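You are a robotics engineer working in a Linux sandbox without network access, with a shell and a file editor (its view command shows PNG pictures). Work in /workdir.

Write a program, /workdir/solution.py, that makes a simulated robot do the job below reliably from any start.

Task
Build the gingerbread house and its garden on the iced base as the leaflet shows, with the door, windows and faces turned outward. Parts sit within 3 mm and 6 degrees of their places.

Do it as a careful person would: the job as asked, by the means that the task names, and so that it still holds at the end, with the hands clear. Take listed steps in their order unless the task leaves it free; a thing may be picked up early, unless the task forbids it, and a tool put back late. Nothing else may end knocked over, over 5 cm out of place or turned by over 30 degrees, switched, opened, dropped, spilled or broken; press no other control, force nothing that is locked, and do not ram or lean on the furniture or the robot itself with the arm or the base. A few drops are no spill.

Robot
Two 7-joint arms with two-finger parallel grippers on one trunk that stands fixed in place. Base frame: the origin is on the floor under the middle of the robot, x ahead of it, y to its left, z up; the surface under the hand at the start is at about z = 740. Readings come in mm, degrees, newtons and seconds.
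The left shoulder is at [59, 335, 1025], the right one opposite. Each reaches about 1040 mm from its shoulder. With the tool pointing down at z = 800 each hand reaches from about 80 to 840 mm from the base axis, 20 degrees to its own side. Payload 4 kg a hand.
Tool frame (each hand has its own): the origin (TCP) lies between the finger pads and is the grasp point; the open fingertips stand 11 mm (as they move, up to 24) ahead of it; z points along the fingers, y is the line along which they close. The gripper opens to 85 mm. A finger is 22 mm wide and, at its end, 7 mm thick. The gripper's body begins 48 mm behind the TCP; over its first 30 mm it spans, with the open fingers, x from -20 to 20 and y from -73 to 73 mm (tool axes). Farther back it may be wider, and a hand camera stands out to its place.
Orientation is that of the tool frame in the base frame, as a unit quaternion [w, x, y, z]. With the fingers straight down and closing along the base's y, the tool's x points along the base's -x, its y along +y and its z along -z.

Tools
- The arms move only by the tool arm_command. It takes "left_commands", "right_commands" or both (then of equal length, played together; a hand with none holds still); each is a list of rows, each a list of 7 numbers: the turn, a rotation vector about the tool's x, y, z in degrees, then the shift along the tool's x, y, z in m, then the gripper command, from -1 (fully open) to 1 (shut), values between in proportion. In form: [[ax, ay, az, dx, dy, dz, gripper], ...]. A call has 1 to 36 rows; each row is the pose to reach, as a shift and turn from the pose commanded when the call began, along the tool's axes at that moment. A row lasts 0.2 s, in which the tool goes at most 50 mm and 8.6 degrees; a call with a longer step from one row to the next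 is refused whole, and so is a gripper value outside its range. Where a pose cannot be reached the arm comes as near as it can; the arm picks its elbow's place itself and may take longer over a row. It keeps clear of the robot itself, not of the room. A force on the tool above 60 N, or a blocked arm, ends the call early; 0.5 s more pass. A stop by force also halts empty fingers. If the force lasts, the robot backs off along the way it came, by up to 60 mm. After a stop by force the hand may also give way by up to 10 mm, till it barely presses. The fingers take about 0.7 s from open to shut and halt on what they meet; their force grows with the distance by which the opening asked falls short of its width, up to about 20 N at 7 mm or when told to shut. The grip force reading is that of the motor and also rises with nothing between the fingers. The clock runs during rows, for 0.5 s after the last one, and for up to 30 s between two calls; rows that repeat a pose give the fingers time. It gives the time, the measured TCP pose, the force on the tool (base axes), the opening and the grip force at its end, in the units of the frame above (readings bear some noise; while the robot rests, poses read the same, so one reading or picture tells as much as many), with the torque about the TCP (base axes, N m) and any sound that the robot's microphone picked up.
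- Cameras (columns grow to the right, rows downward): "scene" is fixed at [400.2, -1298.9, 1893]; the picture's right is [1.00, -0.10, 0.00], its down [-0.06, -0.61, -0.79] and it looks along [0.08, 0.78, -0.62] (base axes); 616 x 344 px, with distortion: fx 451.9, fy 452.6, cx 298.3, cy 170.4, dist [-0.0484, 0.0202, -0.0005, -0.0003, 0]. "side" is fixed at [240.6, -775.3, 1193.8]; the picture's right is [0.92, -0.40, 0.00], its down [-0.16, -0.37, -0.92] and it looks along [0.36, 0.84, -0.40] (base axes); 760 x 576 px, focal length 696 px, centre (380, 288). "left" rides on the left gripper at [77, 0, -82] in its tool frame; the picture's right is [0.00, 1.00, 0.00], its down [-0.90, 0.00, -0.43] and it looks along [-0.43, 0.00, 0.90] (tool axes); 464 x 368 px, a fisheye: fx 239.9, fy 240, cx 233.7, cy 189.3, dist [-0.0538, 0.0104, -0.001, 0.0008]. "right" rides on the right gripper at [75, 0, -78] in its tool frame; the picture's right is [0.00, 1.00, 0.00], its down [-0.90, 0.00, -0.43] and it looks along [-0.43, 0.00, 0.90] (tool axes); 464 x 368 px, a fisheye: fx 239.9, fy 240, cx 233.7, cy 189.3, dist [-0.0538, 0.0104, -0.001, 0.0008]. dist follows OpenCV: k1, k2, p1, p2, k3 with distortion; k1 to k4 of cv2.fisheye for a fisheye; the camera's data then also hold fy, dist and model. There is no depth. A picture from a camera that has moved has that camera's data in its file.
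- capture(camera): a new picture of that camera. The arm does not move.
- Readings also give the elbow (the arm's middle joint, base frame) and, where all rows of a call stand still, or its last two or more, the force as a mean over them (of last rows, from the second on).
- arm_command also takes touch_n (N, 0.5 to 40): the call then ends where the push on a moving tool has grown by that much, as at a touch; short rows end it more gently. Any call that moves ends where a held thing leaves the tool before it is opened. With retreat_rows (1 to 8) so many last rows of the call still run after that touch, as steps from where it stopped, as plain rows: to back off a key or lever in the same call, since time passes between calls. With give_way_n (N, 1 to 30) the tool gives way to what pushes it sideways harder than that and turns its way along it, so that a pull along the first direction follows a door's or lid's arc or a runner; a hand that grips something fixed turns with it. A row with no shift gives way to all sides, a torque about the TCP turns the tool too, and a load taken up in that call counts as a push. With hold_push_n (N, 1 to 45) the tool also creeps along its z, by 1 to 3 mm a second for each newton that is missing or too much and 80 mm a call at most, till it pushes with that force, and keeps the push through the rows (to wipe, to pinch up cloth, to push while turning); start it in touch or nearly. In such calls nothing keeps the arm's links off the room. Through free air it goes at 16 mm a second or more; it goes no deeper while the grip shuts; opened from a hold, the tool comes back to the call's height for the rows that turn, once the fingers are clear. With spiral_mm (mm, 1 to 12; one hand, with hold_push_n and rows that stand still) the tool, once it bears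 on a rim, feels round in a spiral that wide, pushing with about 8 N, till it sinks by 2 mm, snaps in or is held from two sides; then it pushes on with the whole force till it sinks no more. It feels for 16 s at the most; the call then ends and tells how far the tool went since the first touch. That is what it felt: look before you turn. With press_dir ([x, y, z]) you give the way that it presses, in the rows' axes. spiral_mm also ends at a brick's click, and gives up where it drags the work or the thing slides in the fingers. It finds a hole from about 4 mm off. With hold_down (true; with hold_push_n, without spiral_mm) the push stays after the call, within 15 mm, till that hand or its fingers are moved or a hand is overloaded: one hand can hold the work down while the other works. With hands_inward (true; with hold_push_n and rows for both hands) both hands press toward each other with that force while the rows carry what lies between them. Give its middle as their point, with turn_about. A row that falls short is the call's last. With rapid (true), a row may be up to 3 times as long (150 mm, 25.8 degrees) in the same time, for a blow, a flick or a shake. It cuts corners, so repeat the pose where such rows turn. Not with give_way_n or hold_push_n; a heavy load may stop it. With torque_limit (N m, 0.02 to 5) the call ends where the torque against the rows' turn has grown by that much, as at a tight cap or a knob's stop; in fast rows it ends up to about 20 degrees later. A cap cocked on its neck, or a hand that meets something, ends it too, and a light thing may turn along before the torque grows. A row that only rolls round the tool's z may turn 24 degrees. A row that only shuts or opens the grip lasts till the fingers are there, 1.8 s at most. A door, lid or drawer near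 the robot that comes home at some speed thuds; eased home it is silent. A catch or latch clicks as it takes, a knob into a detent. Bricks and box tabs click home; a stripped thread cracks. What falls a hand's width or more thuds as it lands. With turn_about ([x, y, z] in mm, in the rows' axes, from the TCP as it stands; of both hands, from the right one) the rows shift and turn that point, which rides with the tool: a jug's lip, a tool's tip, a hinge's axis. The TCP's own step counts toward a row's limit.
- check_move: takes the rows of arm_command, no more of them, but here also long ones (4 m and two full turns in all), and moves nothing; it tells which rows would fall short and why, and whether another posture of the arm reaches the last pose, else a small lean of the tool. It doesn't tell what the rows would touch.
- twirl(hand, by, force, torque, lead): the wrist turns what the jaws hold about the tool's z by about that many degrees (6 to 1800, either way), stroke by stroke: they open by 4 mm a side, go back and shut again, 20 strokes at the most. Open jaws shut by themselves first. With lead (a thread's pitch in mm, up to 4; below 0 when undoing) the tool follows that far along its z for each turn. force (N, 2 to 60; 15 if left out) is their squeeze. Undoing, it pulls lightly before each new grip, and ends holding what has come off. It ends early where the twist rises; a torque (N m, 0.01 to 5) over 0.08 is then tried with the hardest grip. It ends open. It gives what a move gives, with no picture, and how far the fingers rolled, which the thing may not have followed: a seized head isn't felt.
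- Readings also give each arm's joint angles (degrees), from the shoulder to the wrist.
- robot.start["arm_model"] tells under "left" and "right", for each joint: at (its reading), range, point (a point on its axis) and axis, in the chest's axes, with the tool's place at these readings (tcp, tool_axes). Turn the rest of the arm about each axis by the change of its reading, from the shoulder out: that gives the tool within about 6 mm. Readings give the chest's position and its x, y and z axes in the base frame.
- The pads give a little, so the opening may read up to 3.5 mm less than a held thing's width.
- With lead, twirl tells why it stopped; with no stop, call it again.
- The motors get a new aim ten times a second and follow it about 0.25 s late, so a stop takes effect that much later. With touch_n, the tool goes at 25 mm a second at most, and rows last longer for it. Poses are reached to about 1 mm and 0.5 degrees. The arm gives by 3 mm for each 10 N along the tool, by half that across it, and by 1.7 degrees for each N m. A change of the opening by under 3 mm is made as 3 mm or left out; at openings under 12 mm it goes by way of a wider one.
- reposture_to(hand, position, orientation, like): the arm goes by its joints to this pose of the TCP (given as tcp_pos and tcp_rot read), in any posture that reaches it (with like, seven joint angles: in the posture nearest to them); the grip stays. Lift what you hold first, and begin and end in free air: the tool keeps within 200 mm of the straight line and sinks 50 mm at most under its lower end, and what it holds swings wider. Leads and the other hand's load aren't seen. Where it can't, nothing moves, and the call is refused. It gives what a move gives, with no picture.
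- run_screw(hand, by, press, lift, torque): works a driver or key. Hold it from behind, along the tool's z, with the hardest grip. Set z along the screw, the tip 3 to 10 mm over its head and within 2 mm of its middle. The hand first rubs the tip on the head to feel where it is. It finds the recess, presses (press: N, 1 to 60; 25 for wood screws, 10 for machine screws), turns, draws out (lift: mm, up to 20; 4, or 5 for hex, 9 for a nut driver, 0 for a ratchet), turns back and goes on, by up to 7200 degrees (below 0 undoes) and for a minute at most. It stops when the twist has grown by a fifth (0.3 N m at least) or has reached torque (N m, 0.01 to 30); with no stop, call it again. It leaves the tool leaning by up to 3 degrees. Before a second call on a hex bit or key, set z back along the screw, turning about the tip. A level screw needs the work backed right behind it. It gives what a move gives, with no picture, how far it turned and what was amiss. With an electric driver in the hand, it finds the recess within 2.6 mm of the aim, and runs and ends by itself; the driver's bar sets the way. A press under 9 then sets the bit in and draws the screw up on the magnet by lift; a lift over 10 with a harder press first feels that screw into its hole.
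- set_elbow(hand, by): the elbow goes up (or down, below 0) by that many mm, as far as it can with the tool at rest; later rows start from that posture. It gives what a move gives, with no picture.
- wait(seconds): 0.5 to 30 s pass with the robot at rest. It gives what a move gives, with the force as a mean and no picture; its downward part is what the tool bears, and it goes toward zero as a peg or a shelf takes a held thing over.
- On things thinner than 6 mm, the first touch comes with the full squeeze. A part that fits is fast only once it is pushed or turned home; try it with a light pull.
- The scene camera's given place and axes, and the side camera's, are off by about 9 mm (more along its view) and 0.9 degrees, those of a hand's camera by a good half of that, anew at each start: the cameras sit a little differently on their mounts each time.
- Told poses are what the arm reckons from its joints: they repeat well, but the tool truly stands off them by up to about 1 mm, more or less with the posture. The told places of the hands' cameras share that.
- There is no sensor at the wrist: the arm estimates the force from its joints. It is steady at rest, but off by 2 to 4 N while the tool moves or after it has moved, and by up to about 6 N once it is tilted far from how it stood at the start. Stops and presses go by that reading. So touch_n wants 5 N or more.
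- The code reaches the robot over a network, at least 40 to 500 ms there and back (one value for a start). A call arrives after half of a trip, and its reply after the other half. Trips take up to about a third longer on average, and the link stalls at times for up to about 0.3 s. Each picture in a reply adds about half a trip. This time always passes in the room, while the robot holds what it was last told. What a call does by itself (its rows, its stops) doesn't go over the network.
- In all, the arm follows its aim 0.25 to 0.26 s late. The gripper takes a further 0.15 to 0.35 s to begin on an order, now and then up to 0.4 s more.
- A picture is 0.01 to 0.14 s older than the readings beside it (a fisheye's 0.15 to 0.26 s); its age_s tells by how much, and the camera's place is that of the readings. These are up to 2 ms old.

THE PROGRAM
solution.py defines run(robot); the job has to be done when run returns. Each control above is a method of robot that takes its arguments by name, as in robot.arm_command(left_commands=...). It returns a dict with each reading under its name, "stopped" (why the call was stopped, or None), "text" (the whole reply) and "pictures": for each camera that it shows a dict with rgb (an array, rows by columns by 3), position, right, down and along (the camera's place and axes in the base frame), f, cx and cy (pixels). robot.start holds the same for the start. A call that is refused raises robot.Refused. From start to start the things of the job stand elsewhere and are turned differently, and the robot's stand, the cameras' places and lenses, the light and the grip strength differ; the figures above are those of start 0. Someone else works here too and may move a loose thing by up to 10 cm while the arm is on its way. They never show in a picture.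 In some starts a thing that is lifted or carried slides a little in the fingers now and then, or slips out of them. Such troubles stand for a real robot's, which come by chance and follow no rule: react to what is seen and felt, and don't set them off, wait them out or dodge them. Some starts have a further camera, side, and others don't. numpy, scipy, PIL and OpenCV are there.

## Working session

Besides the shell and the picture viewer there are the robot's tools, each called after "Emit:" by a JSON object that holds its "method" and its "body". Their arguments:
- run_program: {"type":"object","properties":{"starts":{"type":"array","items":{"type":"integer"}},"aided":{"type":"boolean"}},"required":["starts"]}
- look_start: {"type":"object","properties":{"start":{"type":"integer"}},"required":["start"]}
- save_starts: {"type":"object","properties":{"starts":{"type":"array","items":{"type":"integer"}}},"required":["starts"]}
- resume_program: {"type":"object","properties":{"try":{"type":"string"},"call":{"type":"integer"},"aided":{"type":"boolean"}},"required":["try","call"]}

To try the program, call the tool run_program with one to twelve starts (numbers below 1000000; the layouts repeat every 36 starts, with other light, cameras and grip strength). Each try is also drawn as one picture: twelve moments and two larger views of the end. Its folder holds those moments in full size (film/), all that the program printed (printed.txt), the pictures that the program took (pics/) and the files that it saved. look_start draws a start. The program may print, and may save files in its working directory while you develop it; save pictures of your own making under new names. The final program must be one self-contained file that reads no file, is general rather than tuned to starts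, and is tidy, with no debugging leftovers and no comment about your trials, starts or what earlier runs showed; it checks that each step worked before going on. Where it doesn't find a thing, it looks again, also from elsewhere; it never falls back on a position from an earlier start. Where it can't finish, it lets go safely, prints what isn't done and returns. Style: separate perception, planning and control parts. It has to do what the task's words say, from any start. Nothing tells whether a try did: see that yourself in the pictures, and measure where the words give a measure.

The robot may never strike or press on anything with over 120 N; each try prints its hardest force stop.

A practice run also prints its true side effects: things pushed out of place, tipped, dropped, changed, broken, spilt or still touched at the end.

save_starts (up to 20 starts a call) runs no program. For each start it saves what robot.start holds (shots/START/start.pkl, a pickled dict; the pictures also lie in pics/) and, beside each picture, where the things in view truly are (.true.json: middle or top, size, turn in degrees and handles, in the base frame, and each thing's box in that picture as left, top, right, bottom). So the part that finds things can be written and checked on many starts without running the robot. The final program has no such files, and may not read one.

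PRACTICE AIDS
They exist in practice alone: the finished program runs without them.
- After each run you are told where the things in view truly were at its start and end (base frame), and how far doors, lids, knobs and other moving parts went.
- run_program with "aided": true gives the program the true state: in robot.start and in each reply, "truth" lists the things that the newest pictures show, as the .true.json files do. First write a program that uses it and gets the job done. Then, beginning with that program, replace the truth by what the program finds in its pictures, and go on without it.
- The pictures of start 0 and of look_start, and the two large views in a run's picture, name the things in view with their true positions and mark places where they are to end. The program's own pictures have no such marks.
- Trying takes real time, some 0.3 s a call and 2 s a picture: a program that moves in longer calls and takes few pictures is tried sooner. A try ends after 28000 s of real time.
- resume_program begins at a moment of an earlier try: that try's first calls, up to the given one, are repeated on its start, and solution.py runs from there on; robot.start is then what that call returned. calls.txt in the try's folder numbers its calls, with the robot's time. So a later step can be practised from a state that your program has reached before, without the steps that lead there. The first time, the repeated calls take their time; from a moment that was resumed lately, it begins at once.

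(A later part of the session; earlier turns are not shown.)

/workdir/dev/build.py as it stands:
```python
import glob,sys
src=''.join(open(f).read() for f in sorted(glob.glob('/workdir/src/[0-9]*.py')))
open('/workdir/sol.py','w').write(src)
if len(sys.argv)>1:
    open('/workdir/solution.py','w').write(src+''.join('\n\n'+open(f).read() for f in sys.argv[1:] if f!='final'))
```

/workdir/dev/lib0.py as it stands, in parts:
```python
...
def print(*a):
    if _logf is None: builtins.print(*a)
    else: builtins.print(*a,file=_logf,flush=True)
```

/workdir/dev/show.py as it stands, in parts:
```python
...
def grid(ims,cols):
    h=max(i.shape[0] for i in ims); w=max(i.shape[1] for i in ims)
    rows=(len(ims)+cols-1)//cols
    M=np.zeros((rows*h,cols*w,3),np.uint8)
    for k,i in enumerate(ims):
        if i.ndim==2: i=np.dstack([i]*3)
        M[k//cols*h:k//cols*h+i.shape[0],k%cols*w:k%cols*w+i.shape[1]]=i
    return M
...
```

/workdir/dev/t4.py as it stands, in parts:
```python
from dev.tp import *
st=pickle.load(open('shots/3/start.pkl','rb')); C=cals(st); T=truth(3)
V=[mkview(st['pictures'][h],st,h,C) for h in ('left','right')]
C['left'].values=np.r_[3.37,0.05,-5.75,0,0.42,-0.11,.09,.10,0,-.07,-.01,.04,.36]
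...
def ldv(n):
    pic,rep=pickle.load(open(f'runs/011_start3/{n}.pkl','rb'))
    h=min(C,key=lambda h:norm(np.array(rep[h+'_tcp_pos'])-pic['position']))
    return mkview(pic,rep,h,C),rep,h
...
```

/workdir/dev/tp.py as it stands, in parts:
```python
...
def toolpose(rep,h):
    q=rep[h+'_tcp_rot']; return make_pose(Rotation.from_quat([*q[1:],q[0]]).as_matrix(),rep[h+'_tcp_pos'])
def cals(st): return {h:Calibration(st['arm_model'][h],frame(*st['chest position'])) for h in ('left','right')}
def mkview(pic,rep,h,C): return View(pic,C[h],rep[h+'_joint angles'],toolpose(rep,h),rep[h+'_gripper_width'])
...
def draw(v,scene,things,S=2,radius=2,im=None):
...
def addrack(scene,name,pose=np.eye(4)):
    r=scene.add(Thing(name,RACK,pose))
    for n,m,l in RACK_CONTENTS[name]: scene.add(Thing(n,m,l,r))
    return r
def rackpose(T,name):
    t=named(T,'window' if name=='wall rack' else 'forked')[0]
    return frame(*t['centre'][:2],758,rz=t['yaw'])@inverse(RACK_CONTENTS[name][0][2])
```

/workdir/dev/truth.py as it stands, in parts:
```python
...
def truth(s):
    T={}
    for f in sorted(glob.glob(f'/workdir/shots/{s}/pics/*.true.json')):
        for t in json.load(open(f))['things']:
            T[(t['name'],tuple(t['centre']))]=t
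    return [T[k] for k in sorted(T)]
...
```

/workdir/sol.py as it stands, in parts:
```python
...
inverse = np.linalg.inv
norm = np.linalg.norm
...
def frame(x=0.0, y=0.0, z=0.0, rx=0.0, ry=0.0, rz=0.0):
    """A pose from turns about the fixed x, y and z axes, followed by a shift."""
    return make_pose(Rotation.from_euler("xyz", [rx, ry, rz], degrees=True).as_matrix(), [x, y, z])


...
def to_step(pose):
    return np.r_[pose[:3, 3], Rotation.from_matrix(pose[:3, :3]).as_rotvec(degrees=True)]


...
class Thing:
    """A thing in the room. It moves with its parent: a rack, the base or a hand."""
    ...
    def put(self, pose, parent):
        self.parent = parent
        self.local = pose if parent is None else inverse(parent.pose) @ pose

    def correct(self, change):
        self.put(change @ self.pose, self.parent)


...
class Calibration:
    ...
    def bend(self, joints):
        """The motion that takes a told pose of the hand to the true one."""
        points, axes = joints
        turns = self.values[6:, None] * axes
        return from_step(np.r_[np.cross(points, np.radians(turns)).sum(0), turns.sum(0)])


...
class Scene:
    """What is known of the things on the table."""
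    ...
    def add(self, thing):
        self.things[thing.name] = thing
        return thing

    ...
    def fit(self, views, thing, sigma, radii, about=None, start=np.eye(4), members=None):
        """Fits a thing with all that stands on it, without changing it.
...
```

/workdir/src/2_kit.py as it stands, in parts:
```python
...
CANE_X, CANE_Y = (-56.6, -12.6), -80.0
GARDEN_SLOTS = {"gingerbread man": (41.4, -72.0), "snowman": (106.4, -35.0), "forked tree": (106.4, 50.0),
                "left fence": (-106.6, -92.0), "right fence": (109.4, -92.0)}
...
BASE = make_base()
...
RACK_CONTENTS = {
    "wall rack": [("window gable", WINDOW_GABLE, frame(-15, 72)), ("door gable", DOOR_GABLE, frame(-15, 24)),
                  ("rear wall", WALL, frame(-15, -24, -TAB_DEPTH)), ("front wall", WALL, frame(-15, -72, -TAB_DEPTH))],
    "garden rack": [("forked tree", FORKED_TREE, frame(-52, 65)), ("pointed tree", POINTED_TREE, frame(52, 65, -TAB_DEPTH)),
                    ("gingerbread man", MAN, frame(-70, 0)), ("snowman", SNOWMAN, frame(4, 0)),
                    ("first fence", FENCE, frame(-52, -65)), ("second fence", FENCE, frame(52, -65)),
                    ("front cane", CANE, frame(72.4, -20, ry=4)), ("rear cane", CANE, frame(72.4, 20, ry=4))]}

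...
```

View /workdir/v/b.png

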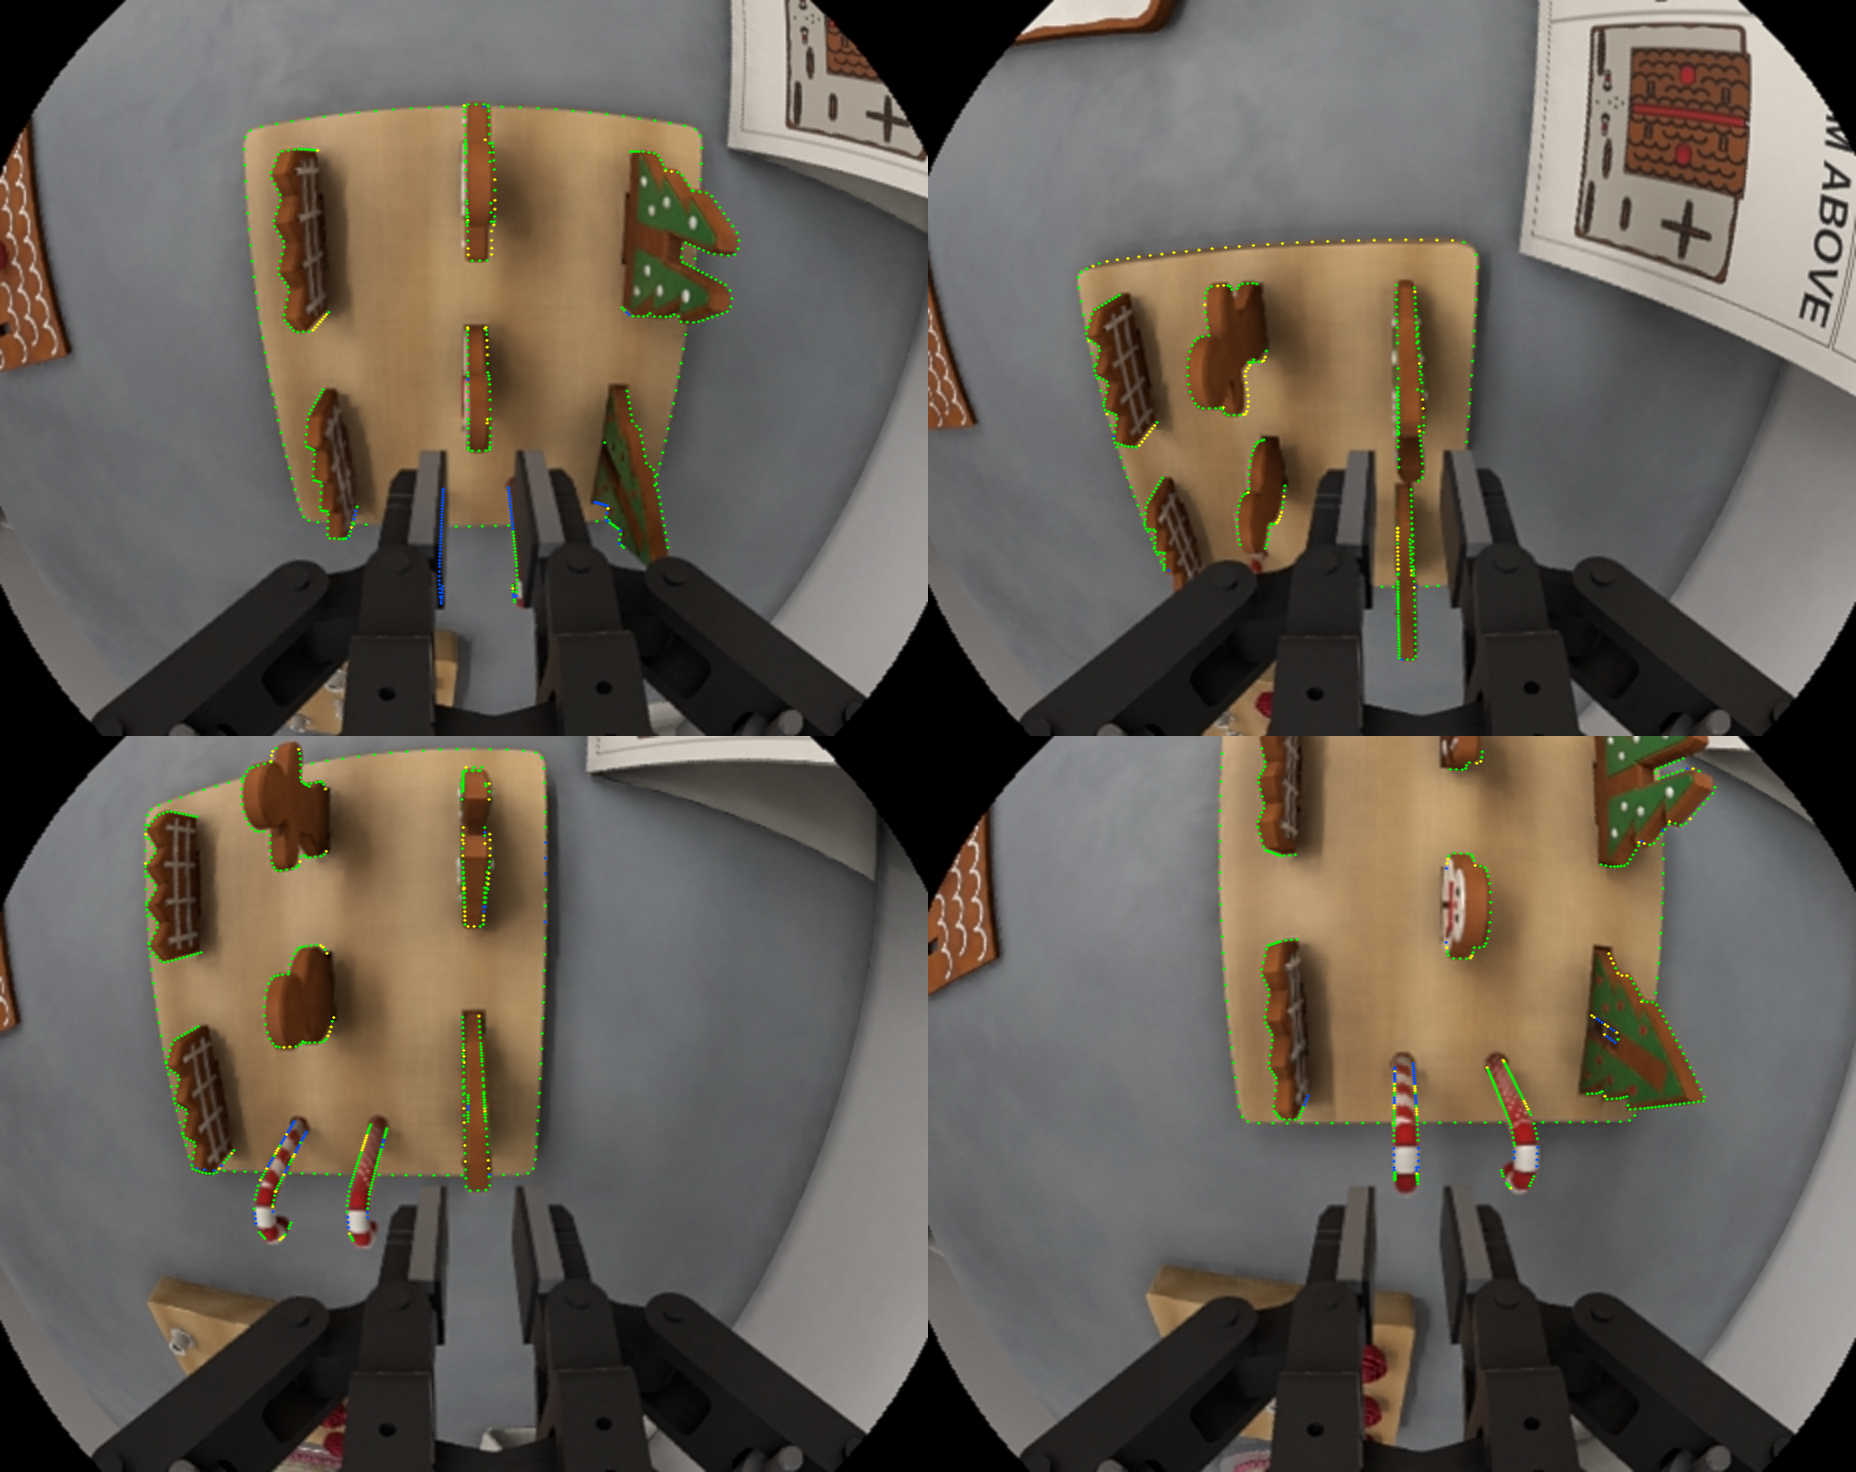

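```bash
cd /workdir && sed -i 's/frame(-15, /frame(-12.5, /g' src/2_kit.py && python dev/build.py && cat > dev/t5.py <<'E'
from dev.tp import *
st=pickle.load(open('shots/3/start.pkl','rb')); C=cals(st); T=truth(3)
V=[mkview(st['pictures'][h],st,h,C) for h in ('left','right')]
C['left'].values=np.r_[3.37,0.05,-5.75,0,0.42,-0.11,.09,.10,0,-.07,-.01,.04,.36]
C['right'].values=np.r_[-3.75,-1.98,0.66,0.31,0.23,-0.14,.02,.07,-.10,-.02,.04,-.06,-.18]
sc=Scene(); base=sc.add(Thing('base',BASE,frame(498.97,70.86,755.17,rz=168.83)))
for n in RACK_CONTENTS: addrack(sc,n,rackpose(T,n))
ims=[]; own=[]
def ldv(n):
    pic,rep=pickle.load(open(f'runs/011_start3/{n}.pkl','rb'))
    h=min(C,key=lambda h:norm(np.array(rep[h+'_tcp_pos'])-pic['position']))
    v=mkview(pic,rep,h,C); return v,C[h].bend(v.joints)@toolpose(rep,h)
for k,n in dict(wall='front wall',door='door gable',fence='first fence',man='gingerbread man',snow='snowman',fork='forked tree',point='pointed tree',cane='front cane').items():
    v,tool=ldv(k+'_hover'); part=sc[n]; rack=part.parent; t0=time.time()
    f=sc.fit([v],rack,(8,8,.4,.1,.1,2),(12,6,3,2)); rack.correct(f.change)
    v,tool=ldv(k+'_grasp'); local=inverse(tool)@part.pose; keep=part.local
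    print(k,'local',to_step(local@frame(rx=180)))
    v,tool=ldv(k+'_own'); part.put(tool@local,None)
    for sig in ((.5,1,.5,.5,.5,.5),(4,1,4,.5,4,.5)):
        g=sc.fit([v],part,sig,(8,4,3,2),about=tool@frame(z=12)); print('    ',g.step,g.hits,g.count)
    part.correct(g.change)
    ims.append(draw(v,sc,[part],S=3)[:,450:950]); part.local=keep; part.parent=rack
sv('a',grid(ims[:4],4)); sv('b',grid(ims[4:],4))
E
rm -f v/a.png v/b.png; python -m dev.t5
```

```text
wall local [-1.79 -0.3  69.93  0.5   0.17  0.13]
     [-0.   -0.88 -0.05 -0.06  0.01  0.07] 2 10
     [ 0.06 -0.39 -3.09 -0.03 -0.44  0.25] 5 12
door local [ -1.91   0.18 115.98   0.08   0.28  -0.51]
     [-0.26 -0.62 -0.34 -0.04 -0.1  -0.01] 3 9
     [ 0.25 -0.24 -1.17 -0.04 -0.51  0.18] 4 8
fence local [ -2.    -0.03  40.37  -0.89  -0.06 179.79]
     [ 0.4   1.09  0.3  -0.03  0.14 -0.14] 24 27
     [ 0.58  1.07  0.25 -0.05  0.18 -0.16] 23 26
man local [ -1.23  -1.1   73.89  -0.18  -0.59 179.45]
     [-0.06  1.6  -0.2  -0.12  0.1   0.23] 29 39
     [ 3.22  1.5  -3.38 -0.   -1.44  0.11] 28 41
snow local [ -0.15  -0.5   67.1   -0.82  -0.49 179.96]
     [-0.6   0.57 -0.48 -0.08 -0.25 -0.27] 25 32
     [-1.07  0.57 -0.48 -0.18 -0.04 -0.28] 27 31
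fork local [ -2.28   0.56  73.48  -0.73   0.13 179.54]
     [ 0.32  0.22 -0.1  -0.57  0.27 -0.02] 41 53
     [ 3.91 -0.05 -3.18 -0.74 -2.2  -0.05] 44 55
point local [  0.43  -0.37  93.67  -0.29  -0.04 179.38]
     [-0.36  1.36 -0.45  0.42  0.04  0.31] 44 46
     [ 3.35  1.05 -3.54  0.28  1.77  0.18] 36 45
cane local [ 10.54  -1.11  74.59   5.79  -0.71 179.52]
     [-0.04  0.51  0.    0.16 -0.04 -0.01] 26 57
     [-0.32  0.52  0.11  0.    0.39  0.01] 28 57
```

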